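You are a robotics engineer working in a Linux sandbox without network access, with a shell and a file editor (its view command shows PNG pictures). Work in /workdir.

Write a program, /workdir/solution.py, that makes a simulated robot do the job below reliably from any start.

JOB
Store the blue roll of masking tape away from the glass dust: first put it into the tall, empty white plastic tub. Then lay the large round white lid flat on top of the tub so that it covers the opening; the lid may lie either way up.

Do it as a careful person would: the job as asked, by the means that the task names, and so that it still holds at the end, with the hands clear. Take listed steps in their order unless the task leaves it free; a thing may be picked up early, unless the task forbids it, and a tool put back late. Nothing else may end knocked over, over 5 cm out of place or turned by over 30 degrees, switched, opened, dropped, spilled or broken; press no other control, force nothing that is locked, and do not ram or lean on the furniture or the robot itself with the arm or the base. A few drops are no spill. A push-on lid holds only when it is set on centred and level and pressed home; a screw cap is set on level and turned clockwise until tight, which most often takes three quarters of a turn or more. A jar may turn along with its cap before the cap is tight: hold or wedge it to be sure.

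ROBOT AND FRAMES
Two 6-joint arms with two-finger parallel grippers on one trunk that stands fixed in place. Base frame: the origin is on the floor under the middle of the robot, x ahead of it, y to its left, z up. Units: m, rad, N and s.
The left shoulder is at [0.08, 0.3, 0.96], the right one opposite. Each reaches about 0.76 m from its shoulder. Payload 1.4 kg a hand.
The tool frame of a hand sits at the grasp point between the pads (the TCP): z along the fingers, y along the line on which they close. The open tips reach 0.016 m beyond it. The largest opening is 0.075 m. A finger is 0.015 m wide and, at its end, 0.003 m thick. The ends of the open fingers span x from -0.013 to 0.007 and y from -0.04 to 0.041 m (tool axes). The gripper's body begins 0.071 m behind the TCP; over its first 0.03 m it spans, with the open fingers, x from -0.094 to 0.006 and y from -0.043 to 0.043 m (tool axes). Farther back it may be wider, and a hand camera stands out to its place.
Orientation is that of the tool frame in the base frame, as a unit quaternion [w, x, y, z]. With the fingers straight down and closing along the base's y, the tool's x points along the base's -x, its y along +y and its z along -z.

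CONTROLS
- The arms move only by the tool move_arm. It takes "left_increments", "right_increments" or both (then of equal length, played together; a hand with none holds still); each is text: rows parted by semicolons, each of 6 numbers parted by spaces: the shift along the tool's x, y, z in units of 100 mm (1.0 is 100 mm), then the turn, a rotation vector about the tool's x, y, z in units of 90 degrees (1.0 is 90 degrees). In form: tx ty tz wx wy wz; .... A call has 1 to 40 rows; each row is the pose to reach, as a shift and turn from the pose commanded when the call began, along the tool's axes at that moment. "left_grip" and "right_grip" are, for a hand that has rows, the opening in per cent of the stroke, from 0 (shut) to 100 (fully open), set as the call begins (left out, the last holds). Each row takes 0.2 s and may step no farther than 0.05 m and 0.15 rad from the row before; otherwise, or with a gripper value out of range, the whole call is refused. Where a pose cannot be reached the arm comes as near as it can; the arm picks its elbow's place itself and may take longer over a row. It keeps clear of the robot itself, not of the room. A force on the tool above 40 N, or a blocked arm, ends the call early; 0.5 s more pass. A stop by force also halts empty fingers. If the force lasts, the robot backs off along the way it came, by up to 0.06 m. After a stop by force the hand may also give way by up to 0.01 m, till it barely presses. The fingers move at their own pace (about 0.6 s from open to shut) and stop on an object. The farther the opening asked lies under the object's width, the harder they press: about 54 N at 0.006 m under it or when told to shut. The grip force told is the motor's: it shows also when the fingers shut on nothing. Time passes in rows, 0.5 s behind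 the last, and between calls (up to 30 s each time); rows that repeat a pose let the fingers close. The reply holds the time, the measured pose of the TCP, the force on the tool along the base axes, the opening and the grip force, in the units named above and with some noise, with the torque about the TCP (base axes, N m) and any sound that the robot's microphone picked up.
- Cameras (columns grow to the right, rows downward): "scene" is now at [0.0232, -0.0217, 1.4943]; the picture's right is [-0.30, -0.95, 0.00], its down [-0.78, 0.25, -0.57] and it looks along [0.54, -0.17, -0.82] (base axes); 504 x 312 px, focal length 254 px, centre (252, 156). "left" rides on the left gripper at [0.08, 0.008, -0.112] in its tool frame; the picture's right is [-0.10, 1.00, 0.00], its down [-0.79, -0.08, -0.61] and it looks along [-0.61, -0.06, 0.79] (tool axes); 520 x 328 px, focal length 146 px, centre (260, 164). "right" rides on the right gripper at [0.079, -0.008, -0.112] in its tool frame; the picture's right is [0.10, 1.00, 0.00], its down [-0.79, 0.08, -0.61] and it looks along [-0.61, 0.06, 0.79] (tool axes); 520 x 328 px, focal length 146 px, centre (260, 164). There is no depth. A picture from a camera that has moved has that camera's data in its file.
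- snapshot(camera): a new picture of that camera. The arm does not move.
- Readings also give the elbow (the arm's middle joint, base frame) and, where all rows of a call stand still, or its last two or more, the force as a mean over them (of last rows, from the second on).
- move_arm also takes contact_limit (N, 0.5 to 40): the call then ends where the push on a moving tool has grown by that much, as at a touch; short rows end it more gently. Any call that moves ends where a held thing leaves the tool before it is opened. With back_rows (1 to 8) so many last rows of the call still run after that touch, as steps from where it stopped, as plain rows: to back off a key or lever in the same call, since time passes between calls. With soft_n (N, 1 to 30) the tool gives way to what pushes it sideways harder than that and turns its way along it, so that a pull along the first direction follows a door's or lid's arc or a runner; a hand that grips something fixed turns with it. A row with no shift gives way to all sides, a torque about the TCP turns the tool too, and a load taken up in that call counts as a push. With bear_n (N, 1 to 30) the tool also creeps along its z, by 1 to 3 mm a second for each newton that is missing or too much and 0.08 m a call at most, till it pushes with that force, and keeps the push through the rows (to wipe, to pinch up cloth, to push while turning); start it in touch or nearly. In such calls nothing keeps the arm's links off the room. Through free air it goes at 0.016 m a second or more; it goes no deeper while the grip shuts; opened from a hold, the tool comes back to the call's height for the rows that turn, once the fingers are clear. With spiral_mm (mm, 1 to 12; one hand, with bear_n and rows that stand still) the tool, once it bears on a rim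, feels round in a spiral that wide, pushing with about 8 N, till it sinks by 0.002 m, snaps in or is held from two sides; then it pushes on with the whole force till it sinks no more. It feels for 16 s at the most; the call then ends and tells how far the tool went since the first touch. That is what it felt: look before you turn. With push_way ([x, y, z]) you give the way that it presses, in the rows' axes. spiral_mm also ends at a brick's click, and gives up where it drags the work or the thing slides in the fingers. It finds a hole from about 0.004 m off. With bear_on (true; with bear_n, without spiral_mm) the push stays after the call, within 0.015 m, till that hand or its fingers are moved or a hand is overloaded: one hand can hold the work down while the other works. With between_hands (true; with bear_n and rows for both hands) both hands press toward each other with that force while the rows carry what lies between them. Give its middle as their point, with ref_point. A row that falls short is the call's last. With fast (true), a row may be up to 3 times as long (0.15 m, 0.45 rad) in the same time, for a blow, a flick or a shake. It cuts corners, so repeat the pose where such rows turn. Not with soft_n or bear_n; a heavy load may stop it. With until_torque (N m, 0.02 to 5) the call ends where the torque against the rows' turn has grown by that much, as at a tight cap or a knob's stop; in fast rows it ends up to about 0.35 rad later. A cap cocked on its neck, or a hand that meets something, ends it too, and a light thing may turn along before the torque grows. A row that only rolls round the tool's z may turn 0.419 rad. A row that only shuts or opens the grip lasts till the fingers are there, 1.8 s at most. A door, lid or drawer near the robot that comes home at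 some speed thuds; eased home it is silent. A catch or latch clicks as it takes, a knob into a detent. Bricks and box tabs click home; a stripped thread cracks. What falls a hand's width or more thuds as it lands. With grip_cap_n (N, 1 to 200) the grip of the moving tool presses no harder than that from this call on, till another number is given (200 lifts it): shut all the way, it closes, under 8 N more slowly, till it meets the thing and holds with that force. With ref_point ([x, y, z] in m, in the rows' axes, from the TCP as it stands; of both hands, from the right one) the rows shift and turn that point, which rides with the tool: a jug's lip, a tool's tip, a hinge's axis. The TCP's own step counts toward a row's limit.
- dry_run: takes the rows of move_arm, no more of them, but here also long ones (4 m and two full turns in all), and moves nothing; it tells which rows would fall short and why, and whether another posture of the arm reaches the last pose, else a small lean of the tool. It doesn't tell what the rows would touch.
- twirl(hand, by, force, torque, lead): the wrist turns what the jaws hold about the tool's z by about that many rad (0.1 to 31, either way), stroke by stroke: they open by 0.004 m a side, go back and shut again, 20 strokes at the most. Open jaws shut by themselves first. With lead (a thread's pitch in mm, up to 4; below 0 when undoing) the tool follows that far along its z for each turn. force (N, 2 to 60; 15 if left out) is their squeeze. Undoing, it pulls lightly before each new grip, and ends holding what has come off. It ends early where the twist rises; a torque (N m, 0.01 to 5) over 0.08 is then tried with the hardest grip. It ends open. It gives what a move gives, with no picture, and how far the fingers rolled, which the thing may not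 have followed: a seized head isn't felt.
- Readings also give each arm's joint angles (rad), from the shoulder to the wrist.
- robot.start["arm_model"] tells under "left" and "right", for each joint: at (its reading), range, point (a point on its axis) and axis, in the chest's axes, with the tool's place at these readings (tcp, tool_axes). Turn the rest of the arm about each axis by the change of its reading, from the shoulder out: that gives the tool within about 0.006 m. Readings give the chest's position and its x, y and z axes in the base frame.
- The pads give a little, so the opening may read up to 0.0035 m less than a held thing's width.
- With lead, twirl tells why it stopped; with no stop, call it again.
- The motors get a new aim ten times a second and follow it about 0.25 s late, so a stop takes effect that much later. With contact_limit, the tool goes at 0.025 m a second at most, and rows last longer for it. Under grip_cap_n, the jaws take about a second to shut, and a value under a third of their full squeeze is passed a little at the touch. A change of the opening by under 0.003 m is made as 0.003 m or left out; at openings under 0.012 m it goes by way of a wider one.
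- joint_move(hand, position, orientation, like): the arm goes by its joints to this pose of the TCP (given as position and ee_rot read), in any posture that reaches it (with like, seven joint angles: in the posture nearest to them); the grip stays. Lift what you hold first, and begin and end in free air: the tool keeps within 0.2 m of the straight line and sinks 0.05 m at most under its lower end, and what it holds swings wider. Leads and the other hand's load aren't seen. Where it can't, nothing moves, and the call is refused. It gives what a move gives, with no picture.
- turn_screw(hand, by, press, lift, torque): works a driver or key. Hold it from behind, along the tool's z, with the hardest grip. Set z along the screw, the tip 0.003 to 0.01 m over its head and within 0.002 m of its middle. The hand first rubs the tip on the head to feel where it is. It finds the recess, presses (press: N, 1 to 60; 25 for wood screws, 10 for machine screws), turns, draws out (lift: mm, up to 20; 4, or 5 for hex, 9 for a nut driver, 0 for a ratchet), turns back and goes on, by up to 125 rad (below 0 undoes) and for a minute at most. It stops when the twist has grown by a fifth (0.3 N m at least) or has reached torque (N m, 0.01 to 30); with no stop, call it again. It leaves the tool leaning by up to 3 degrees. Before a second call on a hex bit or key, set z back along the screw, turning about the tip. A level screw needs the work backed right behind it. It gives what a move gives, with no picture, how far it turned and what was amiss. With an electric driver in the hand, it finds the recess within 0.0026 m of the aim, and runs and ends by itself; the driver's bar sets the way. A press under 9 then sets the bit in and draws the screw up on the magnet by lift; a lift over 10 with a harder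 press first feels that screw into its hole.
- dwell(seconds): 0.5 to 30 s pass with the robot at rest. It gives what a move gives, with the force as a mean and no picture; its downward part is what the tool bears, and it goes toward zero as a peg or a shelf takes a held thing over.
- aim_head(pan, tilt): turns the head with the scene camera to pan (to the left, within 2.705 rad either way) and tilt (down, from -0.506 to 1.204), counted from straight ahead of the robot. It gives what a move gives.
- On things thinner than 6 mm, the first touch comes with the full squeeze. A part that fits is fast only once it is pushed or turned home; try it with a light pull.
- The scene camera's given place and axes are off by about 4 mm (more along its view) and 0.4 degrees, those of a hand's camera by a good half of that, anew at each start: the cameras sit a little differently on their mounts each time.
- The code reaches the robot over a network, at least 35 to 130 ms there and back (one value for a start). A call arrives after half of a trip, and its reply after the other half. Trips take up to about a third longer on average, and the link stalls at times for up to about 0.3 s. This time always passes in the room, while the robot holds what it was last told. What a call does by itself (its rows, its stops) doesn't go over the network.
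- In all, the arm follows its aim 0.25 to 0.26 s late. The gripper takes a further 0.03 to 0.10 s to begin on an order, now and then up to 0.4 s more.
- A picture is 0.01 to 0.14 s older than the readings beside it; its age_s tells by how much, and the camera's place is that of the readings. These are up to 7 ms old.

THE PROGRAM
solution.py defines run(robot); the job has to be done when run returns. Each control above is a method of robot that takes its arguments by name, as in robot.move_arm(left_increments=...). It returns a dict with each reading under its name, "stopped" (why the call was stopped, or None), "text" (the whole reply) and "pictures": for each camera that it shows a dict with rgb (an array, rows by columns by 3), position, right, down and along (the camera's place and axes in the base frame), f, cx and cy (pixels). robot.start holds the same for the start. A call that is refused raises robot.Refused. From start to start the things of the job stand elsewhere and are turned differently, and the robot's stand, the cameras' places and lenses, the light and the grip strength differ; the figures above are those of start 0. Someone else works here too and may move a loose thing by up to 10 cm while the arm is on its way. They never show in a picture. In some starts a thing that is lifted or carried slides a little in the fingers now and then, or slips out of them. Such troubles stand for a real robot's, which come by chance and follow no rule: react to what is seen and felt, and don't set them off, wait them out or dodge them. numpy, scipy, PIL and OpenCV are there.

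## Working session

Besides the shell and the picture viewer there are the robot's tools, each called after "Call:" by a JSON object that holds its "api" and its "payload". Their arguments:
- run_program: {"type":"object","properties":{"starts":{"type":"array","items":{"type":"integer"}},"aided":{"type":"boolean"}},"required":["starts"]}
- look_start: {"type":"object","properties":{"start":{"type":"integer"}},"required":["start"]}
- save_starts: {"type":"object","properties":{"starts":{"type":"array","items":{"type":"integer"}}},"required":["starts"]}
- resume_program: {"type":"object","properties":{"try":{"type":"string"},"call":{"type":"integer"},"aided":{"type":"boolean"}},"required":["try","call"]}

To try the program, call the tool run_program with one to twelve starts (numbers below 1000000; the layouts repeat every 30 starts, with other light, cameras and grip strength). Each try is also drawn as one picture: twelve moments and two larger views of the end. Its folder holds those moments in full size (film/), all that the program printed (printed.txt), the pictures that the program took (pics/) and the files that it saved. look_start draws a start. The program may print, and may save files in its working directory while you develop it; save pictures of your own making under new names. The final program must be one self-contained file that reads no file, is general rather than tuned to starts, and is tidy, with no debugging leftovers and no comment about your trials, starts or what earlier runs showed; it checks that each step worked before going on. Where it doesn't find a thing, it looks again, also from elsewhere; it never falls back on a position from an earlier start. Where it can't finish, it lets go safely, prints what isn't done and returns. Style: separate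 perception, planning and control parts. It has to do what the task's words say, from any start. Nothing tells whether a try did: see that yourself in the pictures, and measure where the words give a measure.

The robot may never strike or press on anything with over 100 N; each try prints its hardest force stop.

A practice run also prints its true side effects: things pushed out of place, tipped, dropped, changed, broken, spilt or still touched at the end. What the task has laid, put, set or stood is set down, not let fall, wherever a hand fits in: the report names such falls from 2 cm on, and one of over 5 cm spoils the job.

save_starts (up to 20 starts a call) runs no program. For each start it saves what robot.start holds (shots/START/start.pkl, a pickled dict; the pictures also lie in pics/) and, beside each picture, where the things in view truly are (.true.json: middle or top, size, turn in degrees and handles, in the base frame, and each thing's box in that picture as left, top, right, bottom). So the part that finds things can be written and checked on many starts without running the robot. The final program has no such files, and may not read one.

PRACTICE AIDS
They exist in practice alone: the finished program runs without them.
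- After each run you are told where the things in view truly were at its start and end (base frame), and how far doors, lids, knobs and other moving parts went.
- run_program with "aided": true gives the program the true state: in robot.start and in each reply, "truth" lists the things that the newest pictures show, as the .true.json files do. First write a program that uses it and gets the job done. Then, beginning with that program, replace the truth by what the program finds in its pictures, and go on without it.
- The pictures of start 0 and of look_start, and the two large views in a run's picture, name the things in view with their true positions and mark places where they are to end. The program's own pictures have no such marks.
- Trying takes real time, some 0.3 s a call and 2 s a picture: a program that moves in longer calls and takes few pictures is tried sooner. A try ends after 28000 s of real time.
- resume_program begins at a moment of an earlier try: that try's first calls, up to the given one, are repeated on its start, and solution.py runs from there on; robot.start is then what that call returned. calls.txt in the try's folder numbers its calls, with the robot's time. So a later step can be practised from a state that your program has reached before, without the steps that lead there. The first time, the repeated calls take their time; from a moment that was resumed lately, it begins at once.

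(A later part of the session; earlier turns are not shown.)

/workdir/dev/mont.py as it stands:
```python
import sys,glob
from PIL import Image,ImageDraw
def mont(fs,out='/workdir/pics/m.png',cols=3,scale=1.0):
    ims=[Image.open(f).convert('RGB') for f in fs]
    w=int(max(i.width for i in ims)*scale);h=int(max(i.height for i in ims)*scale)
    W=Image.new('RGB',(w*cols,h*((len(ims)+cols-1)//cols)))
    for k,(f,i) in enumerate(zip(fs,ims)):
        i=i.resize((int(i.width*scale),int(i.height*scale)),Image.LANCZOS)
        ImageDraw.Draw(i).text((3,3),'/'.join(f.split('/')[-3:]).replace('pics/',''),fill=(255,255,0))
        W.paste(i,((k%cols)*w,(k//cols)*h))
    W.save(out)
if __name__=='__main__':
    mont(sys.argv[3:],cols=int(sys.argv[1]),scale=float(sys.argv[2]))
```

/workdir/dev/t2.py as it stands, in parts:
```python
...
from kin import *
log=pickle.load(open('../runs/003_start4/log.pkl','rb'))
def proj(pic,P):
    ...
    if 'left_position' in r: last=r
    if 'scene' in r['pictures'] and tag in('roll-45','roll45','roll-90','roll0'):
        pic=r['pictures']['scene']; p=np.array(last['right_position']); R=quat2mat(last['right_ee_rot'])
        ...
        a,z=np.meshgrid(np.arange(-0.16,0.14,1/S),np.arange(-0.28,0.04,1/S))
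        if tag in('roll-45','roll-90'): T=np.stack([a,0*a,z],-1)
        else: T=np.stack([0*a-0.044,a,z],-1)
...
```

Call:
{"api": "run_program", "payload": {"starts": [8,14,5,26], "aided": true}}

```text
start 8: the program ran to its end; ended at 74 s after 43 calls; force stops 0; side effects: none; picture: runs/007_start8/film.png
truly, at the start (base frame, m): masking tape middle [0.435, 0.209, 0.752], turned -84.0 degrees; kiln wash tub middle [0.515, -0.376, 0.865], turned -15.0 degrees; kiln wash tub lid middle [0.475, -0.038, 0.749], turned 125.0 degrees; marker pen middle [0.5, 0.37, 0.749], turned -90.0 degrees; coral base on its handle middle [0.674, 0.441, 0.767], turned -90.0 degrees; spark lighter middle [0.655, 0.108, 0.75], turned -90.0 degrees; lighter button middle [0.655, 0.137, 0.761], slid to -0.0 (shut 0.0, open 0.006); glass mashing tweezers middle [0.7, 0.125, 0.748], turned -90.0 degrees; tungsten pick middle [0.745, 0.14, 0.747], turned -90.0 degrees; tweezer arm middle [0.712, 0.103, 0.748], turned to -0.0 degrees (shut 0.0, open 5.0); ultraviolet hand lamp middle [0.655, -0.127, 0.754], turned -90.0 degrees; graphite reamer middle [0.775, 0.138, 0.749], turned -90.0 degrees; quench jar middle [0.725, -0.33, 0.79], turned -90.0 degrees; scrap glass tin middle [0.7, -0.435, 0.77], turned -90.0 degrees; lid middle [0.735, -0.245, 0.81], turned -90.0 degrees; coral frit jar middle [0.735, -0.245, 0.776], turned -90.0 degrees
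truly, at the end (base frame, m): masking tape middle [0.435, 0.209, 0.752], turned -84.0 degrees; kiln wash tub middle [0.515, -0.376, 0.865], turned -15.0 degrees; kiln wash tub lid middle [0.475, -0.038, 0.749], turned 125.0 degrees
truly, parts that move: lighter button slides from 0 (shut) to 6 (open) mm: -0 at the start, -0 to -0 on the way, -0 at the end; tweezer arm turns from 0 (shut) to 5 (open) degrees: -0 at the start, -0 to -0 on the way, -0 at the end; kiln door turns from 0 (shut) to 92 (open) degrees: 0 at the start, 0 to 0 on the way, 0 at the end; ultraviolet lamp slider slides from 0 (shut) to 8 (open) mm: -0 at the start, -0 to -0 on the way, -0 at the end
1.3, -1.3, 0.0] w 0.0296 stop None
park right t 6.7 err [ 1.4 -1.1 -1.1] [ 0.1  0.4 -0.  -0.2  0.   0.5] F [-0.3, 0.1, -2.7] w 0.0296 stop None
up left t 8.2 err [-0.1 -0.1  2.3] [ 0.  -0.4  0.   0.1 -0.   0.1] F [-0.2, 0.3, -2.5] w 0.0303 stop None
up left t 9.2 err [-0.4  0.7  1. ] [-0.1 -0.3  0.1 -0.  -0.  -0.1] F [1.3, -0.4, -1.0] w 0.0303 stop None
up left t 10.5 err [ 1.2 -0.7  4.3] [ 0.1 -0.2 -0.8  0.2 -0.   0. ] F [-3.7, 0.6, -5.0] w 0.0303 stop None
park left t 13.9 err [-1.  -1.6  0.6] [-0.4 -0.6  0.4 -0.  -0.4  0.3] F [2.1, 3.2, 3.4] w 0.0303 stop None
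tape left t 19.6 err [ 1.2 -0.9  0. ] [-0.1  0.4 -0.5  0.3 -0.6 -0.4] F [-3.0, 0.5, -0.6] w 0.0452 stop None
tape left t 21.1 err [ 1.  -0.4 -1.2] [ 0.   0.1  0.1 -0.5 -0.   0.1] F [-0.8, 0.4, 0.7] w 0.0452 stop None
tape left t 22.1 err [ 0.4 -0.8 -1.4] [ 0.2  0.2  0.  -0.3  0.2  0.1] F [1.0, 0.0, 2.4] w 0.0452 stop None
 left t 24.0 err [1.1 1.  2.6] [-0.2 -0.2 -0.3  0.1 -0.2 -0.3] F [0.4, -1.3, -3.3] w 0.0452 stop None
 left t 28.4 err [-0.6 -1.6 -1.7] [-0.  -0.3  0.6 -0.1  0.1  0.6] F [2.6, 3.3, 3.9] w 0.0452 stop None
tub right t 32.8 err [ 0.8  2.9 -0.7] [ 0.3 -0.   0.2 -0.2 -0.4 -0.2] F [-5.4, -0.5, -4.1] w 0.0265 stop None
tub right t 36.6 err [-1.2  0.3  0.3] [ 0.1 -0.2  0.   0.2  0.1  0.1] F [4.7, -0.1, 3.4] w 0.0265 stop None
tub right t 37.9 err [-0.6  0.7 -2.8] [0.1 0.3 0.1 0.2 0.  0.2] F [-0.2, 0.7, 0.3] w 0.0265 stop None
tub right t 46.0 err [ 1.5 -1.4  5.4] [-0.1 -0.2 -0.4 -0.5 -0.   0.1] F [-1.8, 0.1, -3.2] w 0.0265 stop None
 right t 51.9 err [ 1.6  1.2 -0.3] [ 0.1  0.4 -0.4 -0.   0.3 -0.2] F [-5.6, -5.2, -6.5] w 0.0265 stop None
lid right t 53.7 err [ 0.2 -0.4 -2.5] [ 0.   0.3  0.1 -0.   0.2 -0.2] F [0.4, 0.3, 1.6] w 0.0265 stop None
lid right t 55.2 err [-0.2 -0.8 -2.5] [ 0.   0.3 -0.1  0.1  0.3  0.2] F [-1.2, -1.5, 1.3] w 0.0265 stop None
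lid right t 56.2 err [ 0.3 -0.8 -2. ] [-0.2  0.2  0.1 -0.2 -0.4 -0.3] F [3.4, 4.0, 0.5] w 0.0265 stop None
 right t 58.3 err [ 0.6  1.  -0.8] [-0.1  0.1  0.1 -0.4 -0.3  0.1] F [-4.5, -6.2, -3.6] w 0.0265 stop None
side right t 62.9 err [-1.5 -1.6  1.3] [-0.1 -0.3 -0.   0.3 -0.3 -0.1] F [4.2, 4.8, 4.5] w 0.0235 stop None
side right t 66.5 err [ 1.6  2.7 -5.5] [ 0.1  0.5  0.4 -0.4  0.1 -0. ] F [1.5, 1.4, 2.2] w 0.0235 stop None
side right t 73.3 err [-1.4 -1.8  6.5] [-0.1 -0.4 -0.6  0.4 -0.2 -0.4] F [-0.2, -0.1, -0.3] w 0.0235 stop None
side right t 74.2 err [ 0.1  1.5 -2.4] [ 0.1  0.3  0.2 -0.4 -0.1  0. ] F [0.1, 0.6, 3.3] w 0.0527 stop None

start 14: the program ran to its end; ended at 59 s after 34 calls; force stops 0; side effects: none; picture: runs/007_start14/film.png
truly, at the start (base frame, m): masking tape middle [0.559, 0.217, 0.752], turned -15.0 degrees; kiln wash tub middle [0.442, -0.307, 0.865], turned -92.0 degrees; kiln wash tub lid middle [0.478, -0.023, 0.749], turned 71.0 degrees; marker pen middle [0.5, 0.37, 0.749], turned -90.0 degrees; coral base on its handle middle [0.674, 0.441, 0.767], turned -90.0 degrees; spark lighter middle [0.655, 0.108, 0.75], turned -90.0 degrees; lighter button middle [0.655, 0.137, 0.761], slid to -0.0 (shut 0.0, open 0.006); ultraviolet hand lamp middle [0.655, -0.127, 0.754], turned -90.0 degrees; quench jar middle [0.725, -0.33, 0.79], turned -90.0 degrees; lid middle [0.735, -0.245, 0.81], turned -90.0 degrees; scrap glass tin middle [0.7, -0.435, 0.77], turned -90.0 degrees; coral frit jar middle [0.735, -0.245, 0.776], turned -90.0 degrees; glass mashing tweezers middle [0.7, 0.125, 0.748], turned -90.0 degrees; lid middle [0.75, -0.18, 0.81], turned -90.0 degrees; cobalt frit jar middle [0.75, -0.18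, 0.776], turned -90.0 degrees; tungsten pick middle [0.745, 0.14, 0.747], turned -90.0 degrees
truly, at the end (base frame, m): masking tape middle [0.471, 0.207, 0.752], turned -13.0 degrees; kiln wash tub middle [0.442, -0.307, 0.865], turned -92.0 degrees; kiln wash tub lid middle [0.478, -0.023, 0.749], turned 71.0 degrees; lighter button middle [0.655, 0.137, 0.761], slid to -0.0 (shut 0.0, open 0.006); spark lighter middle [0.655, 0.108, 0.75], turned -90.0 degrees; ultraviolet lamp slider middle [0.655, -0.129, 0.769], slid to -0.0 (shut 0.0, open 0.008); ultraviolet hand lamp middle [0.655, -0.127, 0.754], turned -90.0 degrees; glass mashing tweezers middle [0.7, 0.125, 0.748], turned -90.0 degrees; tweezer arm middle [0.712, 0.103, 0.748], turned to -0.0 degrees (shut 0.0, open 5.0); marker pen middle [0.5, 0.37, 0.749], turned -90.0 degrees; tungsten pick middle [0.745, 0.14, 0.747], turned -90.0 degrees
truly, parts that move: lighter button slides from 0 (shut) to 6 (open) mm: -0 at the start, -0 to -0 on the way, -0 at the end; tweezer arm turns from 0 (shut) to 5 (open) degrees: -0 at the start, -0 to -0 on the way, -0 at the end; ultraviolet lamp slider slides from 0 (shut) to 8 (open) mm: -0 at the start, -0 to -0 on the way, -0 at the end
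up right t 1.5 err [ 0.5 -1.3  2.1] [-0.2 -0.3 -0.1  0.1  0.   0. ] F [0.7, -0.3, -1.7] w 0.0296 stop None
up right t 2.4 err [0.5 0.3 2.2] [ 0.1 -0.3 -0.1 -0.   0.  -0. ] F [-1.7, 0.0, -3.8] w 0.0296 stop None
up right t 3.6 err [-1.1 -0.   2.2] [-0.1 -0.3 -0.2  0.3 -0.1  0. ] F [5.1, 0.1, 3.2] w 0.0296 stop None
park right t 7.0 err [-2.7  0.8  0.4] [-0.4 -0.4  0.2  0.1  0.3  0.3] F [1.8, -2.6, 3.7] w 0.0296 stop None
up left t 8.4 err [1.3 0.4 1.2] [-0.  -0.1 -0.2 -0.   0.1 -0. ] F [0.2, -0.3, -2.4] w 0.0296 stop None
up left t 9.4 err [-0.6  0.   1.8] [-0.1 -0.4  0.   0.1 -0.1 -0. ] F [-4.9, -1.0, -2.4] w 0.0296 stop None
up left t 10.6 err [-0.8  0.7  2.7] [-0.1 -0.6  0.  -0.   0.  -0. ] F [0.5, -0.9, -2.6] w 0.0296 stop None
park left t 13.9 err [ 0.2 -1.7  1. ] [ 0.2 -0.6  0.3 -0.1  0.1  0.5] F [1.9, 0.2, 1.2] w 0.0296 stop None
tape left t 21.0 err [-1.9 -2.   2.9] [ 0.2 -0.5  0.2  0.3 -0.3 -0.5] F [-1.5, 0.7, 0.6] w 0.0445 stop None
tape left t 22.4 err [-0.3  1.7 -4.6] [-0.2  0.7 -0.2  0.1  0.1 -0.1] F [9.5, -0.7, 0.6] w 0.0445 stop None
tape left t 23.4 err [-0.3 -1.5  0.9] [ 0.2 -0.5  0.7 -0.6  0.1  0.2] F [1.6, 1.3, 2.0] w 0.0445 stop None
 left t 25.2 err [2.6 0.8 2.6] [-0.1  1.5 -3.4  1.6  0.1 -0.5] F [-8.5, 1.3, -2.3] w 0.0445 stop None
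 left t 30.9 err [ 0.7 -0.6  0.4] [ 1.4  0.1 -0.2  0.2  2.   1. ] F [0.5, 0.1, -1.4] w 0.0445 stop None
tub right t 34.7 err [ 1.   2.3 -0.4] [ 0.4  0.3 -0.3  0.2 -0.1 -0.4] F [-3.0, -0.5, -5.8] w 0.0269 stop None
tub right t 38.5 err [-0.9  0.   1. ] [ 0.2 -0.4  0.3 -0.2  0.3 -0.2] F [0.9, -1.5, 0.7] w 0.0269 stop None
tub right t 39.7 err [ 0.3 -0.7 -4.6] [-0.1  0.3  0.6 -0.4  0.1  0.1] F [1.9, -1.1, 1.8] w 0.0269 stop None
tub right t 47.8 err [-0.5 -0.1  4.4] [ 0.  -0.3 -0.3  0.1  0.1  0.1] F [-2.6, 0.3, -4.5] w 0.0269 stop None
 right t 52.8 err [-0.7 -0.3 -0.4] [ 0.1 -0.1  0.2  0.   0.2 -0.3] F [0.8, -1.0, 0.8] w 0.0269 stop None
lid right t 54.5 err [-3.   0.3 -4. ] [ 0.3 -0.1  0.9 -0.4 -0.1  0. ] F [2.1, 1.6, 2.4] w 0.0269 stop None
lid right t 55.9 err [-1.1 -2.  -3.6] [-0.   0.3  0.1  0.3  0.1 -0.3] F [0.2, 1.4, 3.2] w 0.0269 stop None
lid right t 56.9 err [-1.2 -0.8 -3. ] [-0.   0.2  0.4 -0.4 -0.2  0.1] F [-2.3, -1.4, 3.2] w 0.0269 stop None
 right t 58.9 err [-0.  -0.5 -1.1] [ 0.  -0.4  0.9 -0.7  0.2 -0.1] F [-6.4, -7.1, -3.7] w 0.0269 stop None

start 5: the program ran to its end; ended at 56 s after 34 calls; force stops 0; side effects: none; picture: runs/007_start5/film.png
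truly, at the start (base frame, m): masking tape middle [0.45, 0.211, 0.752], turned -73.0 degrees; kiln wash tub middle [0.493, -0.289, 0.865], turned 87.0 degrees; kiln wash tub lid middle [0.5, -0.03, 0.749], turned -90.0 degrees; marker pen middle [0.5, 0.37, 0.749], turned -90.0 degrees; coral base on its handle middle [0.674, 0.441, 0.767], turned -90.0 degrees; spark lighter middle [0.655, 0.108, 0.75], turned -90.0 degrees; lighter button middle [0.655, 0.137, 0.761], slid to -0.0 (shut 0.0, open 0.006); glass mashing tweezers middle [0.7, 0.125, 0.748], turned -90.0 degrees; tungsten pick middle [0.745, 0.14, 0.747], turned -90.0 degrees; tweezer arm middle [0.712, 0.103, 0.748], turned to -0.0 degrees (shut 0.0, open 5.0); ultraviolet hand lamp middle [0.655, -0.127, 0.754], turned -90.0 degrees; graphite reamer middle [0.775, 0.138, 0.749], turned -90.0 degrees; lid middle [0.735, -0.245, 0.81], turned -90.0 degrees; quench jar middle [0.725, -0.33, 0.79], turned -90.0 degrees; coral frit jar middle [0.735, -0.245, 0.776], turned -90.0 degrees
truly, at the end (base frame, m): masking tape middle [0.45, 0.211, 0.752], turned -73.0 degrees; kiln wash tub middle [0.493, -0.289, 0.865], turned 87.0 degrees; kiln wash tub lid middle [0.5, -0.03, 0.749], turned -90.0 degrees; lighter button middle [0.655, 0.137, 0.761], slid to -0.0 (shut 0.0, open 0.006); spark lighter middle [0.655, 0.108, 0.75], turned -90.0 degrees; ultraviolet lamp slider middle [0.655, -0.129, 0.769], slid to -0.0 (shut 0.0, open 0.008); ultraviolet hand lamp middle [0.655, -0.127, 0.754], turned -90.0 degrees; glass mashing tweezers middle [0.7, 0.125, 0.748], turned -90.0 degrees; tweezer arm middle [0.712, 0.103, 0.748], turned to -0.0 degrees (shut 0.0, open 5.0); marker pen middle [0.5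, 0.37, 0.749], turned -90.0 degrees; tungsten pick middle [0.745, 0.14, 0.747], turned -90.0 degrees; lid middle [0.75, -0.18, 0.81], turned -90.0 degrees; graphite reamer middle [0.775, 0.138, 0.749], turned -90.0 degrees
truly, parts that move: lighter button slides from 0 (shut) to 6 (open) mm: -0 at the start, -0 to -0 on the way, -0 at the end; tweezer arm turns from 0 (shut) to 5 (open) degrees: -0 at the start, -0 to -0 on the way, -0 at the end; ultraviolet lamp slider slides from 0 (shut) to 8 (open) mm: -0 at the start, -0 to -0 on the way, -0 at the end
up right t 1.0 err [-0.2  0.2  2.2] [ 0.  -0.5 -0.   0.2 -0.   0.1] F [0.2, -1.1, -1.6] w 0.0303 stop None
up right t 1.9 err [-1.1 -0.2  2.2] [-0.  -0.7  0.1  0.2 -0.   0.1] F [-1.1, -1.4, -3.2] w 0.0303 stop None
up right t 3.1 err [-0.6 -0.9  1.8] [-0.2 -0.5 -0.   0.  -0.1  0. ] F [0.3, -2.0, -3.4] w 0.0303 stop None
park right t 6.4 err [ 2.4 -2.5  0.1] [ 0.3  0.7 -0.6 -0.1  0.   0. ] F [1.0, 1.4, -1.8] w 0.0303 stop None
up left t 7.4 err [ 0.4 -0.9  1.1] [ 0.1 -0.1 -0.2  0.1 -0.1 -0. ] F [-0.7, -0.1, -3.6] w 0.0303 stop None
up left t 8.3 err [0.2 0.9 2.5] [-0.1 -0.3 -0.2  0.2  0.1  0.2] F [-2.6, 0.5, -2.8] w 0.0303 stop None
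up left t 9.5 err [ 0.2 -0.1  3.1] [ 0.2 -0.  -0.7  0.4  0.2 -0.3] F [0.3, 0.0, -1.6] w 0.0303 stop None
park left t 12.8 err [-3.  -0.7  0.1] [-0.2 -0.5  0.4 -0.   0.7  0.3] F [3.0, 3.3, 4.9] w 0.0303 stop None
tape left t 18.4 err [ 1.8 -0.2  1.1] [-0.1 -0.1 -0.1 -0.4 -0.2 -0.3] F [-4.6, -0.1, -0.8] w 0.0453 stop None
tape left t 19.8 err [-2.1 -0.8 -2.3] [ 0.2 -0.1  0.7 -0.5  0.1  0.2] F [1.9, 0.6, 1.3] w 0.0453 stop None
tape left t 20.8 err [-2.   0.7 -3.3] [-0.1  0.3  0.3 -0.1 -0.  -0.1] F [-0.4, 0.5, 2.4] w 0.0453 stop None
 left t 22.6 err [ 1.3 -0.7  2. ] [ 0.   0.4 -1.   0.7 -0.1 -0.1] F [-0.5, 0.7, -3.4] w 0.0453 stop None
 left t 26.9 err [-0.8 -1.8  0.6] [-0.1 -0.3  0.1  0.3 -0.   0.2] F [-0.1, 2.6, -0.1] w 0.0453 stop None
tub right t 31.3 err [ 1.5  1.9 -0.6] [ 0.   0.3 -0.2 -0.1 -0.6 -0.1] F [-2.9, -1.3, -2.7] w 0.0262 stop None
tub right t 35.1 err [-0.5  0.4  0. ] [ 0.1 -0.2  0.2 -0.1  0.1 -0.2] F [-1.1, -0.2, -2.0] w 0.0262 stop None
tub right t 36.3 err [-0.5 -0.3 -5.3] [-0.1  0.6  0.2  0.1 -0.1  0.6] F [2.8, 1.2, 2.7] w 0.0262 stop None
tub right t 44.4 err [ 1.  -0.8  4.7] [ 0.  -0.1 -0.6  0.   0.4  0.2] F [-1.0, 0.9, -3.2] w 0.0262 stop None
 right t 49.4 err [0.4 1.4 0.5] [ 0.1  0.1 -0.1 -0.2 -0.1 -0. ] F [-3.1, -3.7, -4.0] w 0.0262 stop None
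lid right t 51.1 err [-1.  -0.1 -0.9] [-0.1  0.1 -0.   0.2 -0.4 -0.2] F [0.1, 0.8, 2.9] w 0.0262 stop None
lid right t 52.5 err [-1.5  1.8  1. ] [ 0.2  0.  -0.4  0.5  0.1  0.6] F [1.4, 0.3, 2.1] w 0.0262 stop None
lid right t 53.5 err [-0.4 -0.5 -2.4] [ 0.   0.2  0.3 -0.4  0.1 -0. ] F [-0.4, 0.1, 2.6] w 0.0262 stop None
 right t 55.5 err [1.8 0.6 1.8] [-0.2 -0.6  1.  -1.4 -0.4 -0.5] F [-4.3, -3.1, -1.7] w 0.0262 stop None

start 26: the program ran to its end; ended at 60 s after 34 calls; force stops 0; side effects: none; picture: runs/007_start26/film.png
truly, at the start (base frame, m): masking tape middle [0.515, 0.158, 0.752], turned -73.0 degrees; kiln wash tub middle [0.457, -0.44, 0.865], turned 84.0 degrees; kiln wash tub lid middle [0.486, -0.061, 0.749], turned 179.0 degrees; marker pen middle [0.5, 0.32, 0.749], turned -90.0 degrees; coral base on its handle middle [0.674, 0.391, 0.767], turned -90.0 degrees; spark lighter middle [0.655, 0.058, 0.75], turned -90.0 degrees; lighter button middle [0.655, 0.087, 0.761], slid to -0.0 (shut 0.0, open 0.006); ultraviolet hand lamp middle [0.655, -0.177, 0.754], turned -90.0 degrees; glass mashing tweezers middle [0.7, 0.075, 0.748], turned -90.0 degrees; tungsten pick middle [0.745, 0.09, 0.747], turned -90.0 degrees; hood fan switch middle [0.615, 0.64, 0.777], turned to 0.0 degrees (shut 0.0, open 90.0); tweezer arm middle [0.712, 0.053, 0.748], turned to -0.0 degrees (shut 0.0, open 5.0); lid middle [0.735, -0.295, 0.81], turned -90.0 degrees; quench jar middle [0.725, -0.38, 0.79], turned -90.0 degrees; coral frit jar middle [0.735, -0.295, 0.776], turned -90.0 degrees; graphite reamer middle [0.775, 0.088, 0.749], turned -90.0 degrees
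truly, at the end (base frame, m): masking tape middle [0.515, 0.158, 0.752], turned -73.0 degrees; kiln wash tub middle [0.457, -0.44, 0.865], turned 84.0 degrees; kiln wash tub lid middle [0.486, -0.061, 0.749], turned 179.0 degrees; lighter button middle [0.655, 0.087, 0.761], slid to -0.0 (shut 0.0, open 0.006); spark lighter middle [0.655, 0.058, 0.75], turned -90.0 degrees; glass mashing tweezers middle [0.7, 0.075, 0.748], turned -90.0 degrees; ultraviolet lamp slider middle [0.655, -0.179, 0.769], slid to -0.0 (shut 0.0, open 0.008); tweezer arm middle [0.712, 0.053, 0.748], turned to -0.0 degrees (shut 0.0, open 5.0); ultraviolet hand lamp middle [0.655, -0.177, 0.754], turned -90.0 degrees; marker pen middle [0.5, 0.32, 0.749], turned -90.0 degrees; tungsten pick middle [0.745, 0.09, 0.747], turned -90.0 degrees
truly, parts that move: lighter button slides from 0 (shut) to 6 (open) mm: -0 at the start, -0 to -0 on the way, -0 at the end; hood fan switch turns from 0 (shut) to 90 (open) degrees: 0 at the start, 0 to 0 on the way, 0 at the end; tweezer arm turns from 0 (shut) to 5 (open) degrees: -0 at the start, -0 to -0 on the way, -0 at the end; ultraviolet lamp slider slides from 0 (shut) to 8 (open) mm: -0 at the start, -0 to -0 on the way, -0 at the end
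up right t 1.5 err [ 0.  -0.1  1.7] [-0.1 -0.3 -0.1  0.2 -0.1  0. ] F [-0.1, -0.7, -2.2] w 0.0304 stop None
up right t 2.4 err [0.9 0.4 2.2] [ 0.1 -0.3 -0.3  0.1  0.1  0. ] F [0.8, -0.7, -2.3] w 0.0304 stop None
up right t 3.6 err [-0.6 -0.6  2.3] [-0.1 -0.4 -0.2  0.1  0.  -0.1] F [-1.1, 1.0, -3.6] w 0.0304 stop None
park right t 7.0 err [-0.5 -2.6 -0.7] [-0.1  0.5 -0.2 -0.2  0.4  0.4] F [0.1, 2.0, -1.7] w 0.0304 stop None
up left t 8.5 err [0.4 0.4 2.5] [-0.1 -0.4 -0.1  0.1 -0.  -0. ] F [-0.3, 0.2, -2.0] w 0.0304 stop None
up left t 9.4 err [ 0.1 -0.6  1.6] [ 0.1 -0.3 -0.   0.  -0.  -0. ] F [3.2, 0.7, -1.3] w 0.0304 stop None
up left t 10.7 err [-0.7  1.8  3.9] [-0.3 -0.3 -0.6  0.5  0.   0.1] F [5.1, -1.5, 2.4] w 0.0304 stop None
park left t 14.1 err [-0.2 -1.   0.3] [-0.  -0.3  0.2 -0.1 -0.   0.3] F [2.0, 0.0, 0.4] w 0.0304 stop None
tape left t 21.3 err [ 1.7 -3.7 -0. ] [ 0.3  0.   0.  -0.6 -0.2 -0. ] F [1.1, -0.4, 0.5] w 0.0456 stop None
tape left t 22.7 err [-1.2  0.1 -2.1] [ 0.  -0.1  0.6 -0.4 -0.  -0.1] F [-0.6, -1.0, 1.9] w 0.0456 stop None
tape left t 23.7 err [-0.9  0.9 -2.4] [-0.1  0.3 -0.   0.1 -0.   0.1] F [2.5, -0.1, 2.8] w 0.0456 stop None
 left t 25.7 err [ 0.2 -1.  -1.3] [ 0.2  0.5 -0.5  0.4  0.2 -0.2] F [-9.5, 3.1, -4.3] w 0.0456 stop None
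 left t 31.5 err [-0.2 -1.8 -1. ] [ 0.2 -0.5  0.7 -0.2  0.2  0.1] F [1.8, 2.9, 1.9] w 0.0456 stop None
tub right t 34.9 err [ 0.2  2.5 -1.3] [ 0.2  0.1 -0.1  0.3 -0.4 -0.3] F [-5.5, 1.4, -6.0] w 0.0262 stop None
tub right t 38.7 err [0.  0.  0.8] [ 0.  -0.2  0.3 -0.4  0.1 -0.3] F [3.7, -2.0, 2.5] w 0.0262 stop None
tub right t 39.9 err [ 0.4  1.  -3.9] [ 0.2  0.3  0.3 -0.2  0.   0.4] F [0.3, -0.6, 1.5] w 0.0262 stop None
tub right t 48.0 err [ 0.9 -1.   6.8] [-0.1 -0.4 -0.3 -0.6 -0.2  0.2] F [4.3, -1.2, 2.8] w 0.0262 stop None
 right t 53.9 err [ 1.2 -0.4 -1.2] [-0.1  0.3 -0.2  0.1  0.1 -0.1] F [-2.7, -3.3, -3.4] w 0.0262 stop None
lid right t 55.6 err [-0.4 -0.8 -3.6] [ 0.   0.2  0.3 -0.1  0.1 -0.1] F [0.7, -0.4, 3.1] w 0.0262 stop None
lid right t 57.1 err [-3.   0.3 -2.8] [ 0.2  0.2  0.2  0.1 -0.   0.1] F [1.5, 0.4, 1.6] w 0.0262 stop None
lid right t 58.1 err [-1.  -0.8 -2.1] [ 0.   0.1  0.4 -0.3  0.   0. ] F [0.3, 0.4, 1.9] w 0.0262 stop None
 right t 60.1 err [1.  0.2 2.7] [-0.2  0.  -0.5  0.2 -0.4 -0.4] F [-6.0, -4.7, -3.6] w 0.0262 stop None
```

```bash
cd /workdir; python3 dev/mont.py 4 1.0 $(ls runs/007_start14/pics/*.png | tail -n +4) $(ls runs/007_start8/pics/*scene.png | tail -n +2); cd dev; sed -e "s#003_start4#007_start8#" -e "s/tag in('roll-45','roll45','roll-90','roll0')/tag=='side'/" -e "s/if tag in('roll-45','roll-90')/if len(out)!=1 and abs((R.T@(pic['position']-p))[1])>0.2/" -e 's/m.png/m2.png/' -e 's/S=2800/S=2400/' t2.py > t3.py; python3 t3.py
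```

```text
side cam in tool [-0.03668658  0.34371708 -0.09741392]
side cam in tool [ 0.28707852  0.11234507 -0.10410019]
side cam in tool [-0.38425197  0.0060456  -0.0953961 ]
side cam in tool [-0.39044711  0.00749468 -0.10120346]
```

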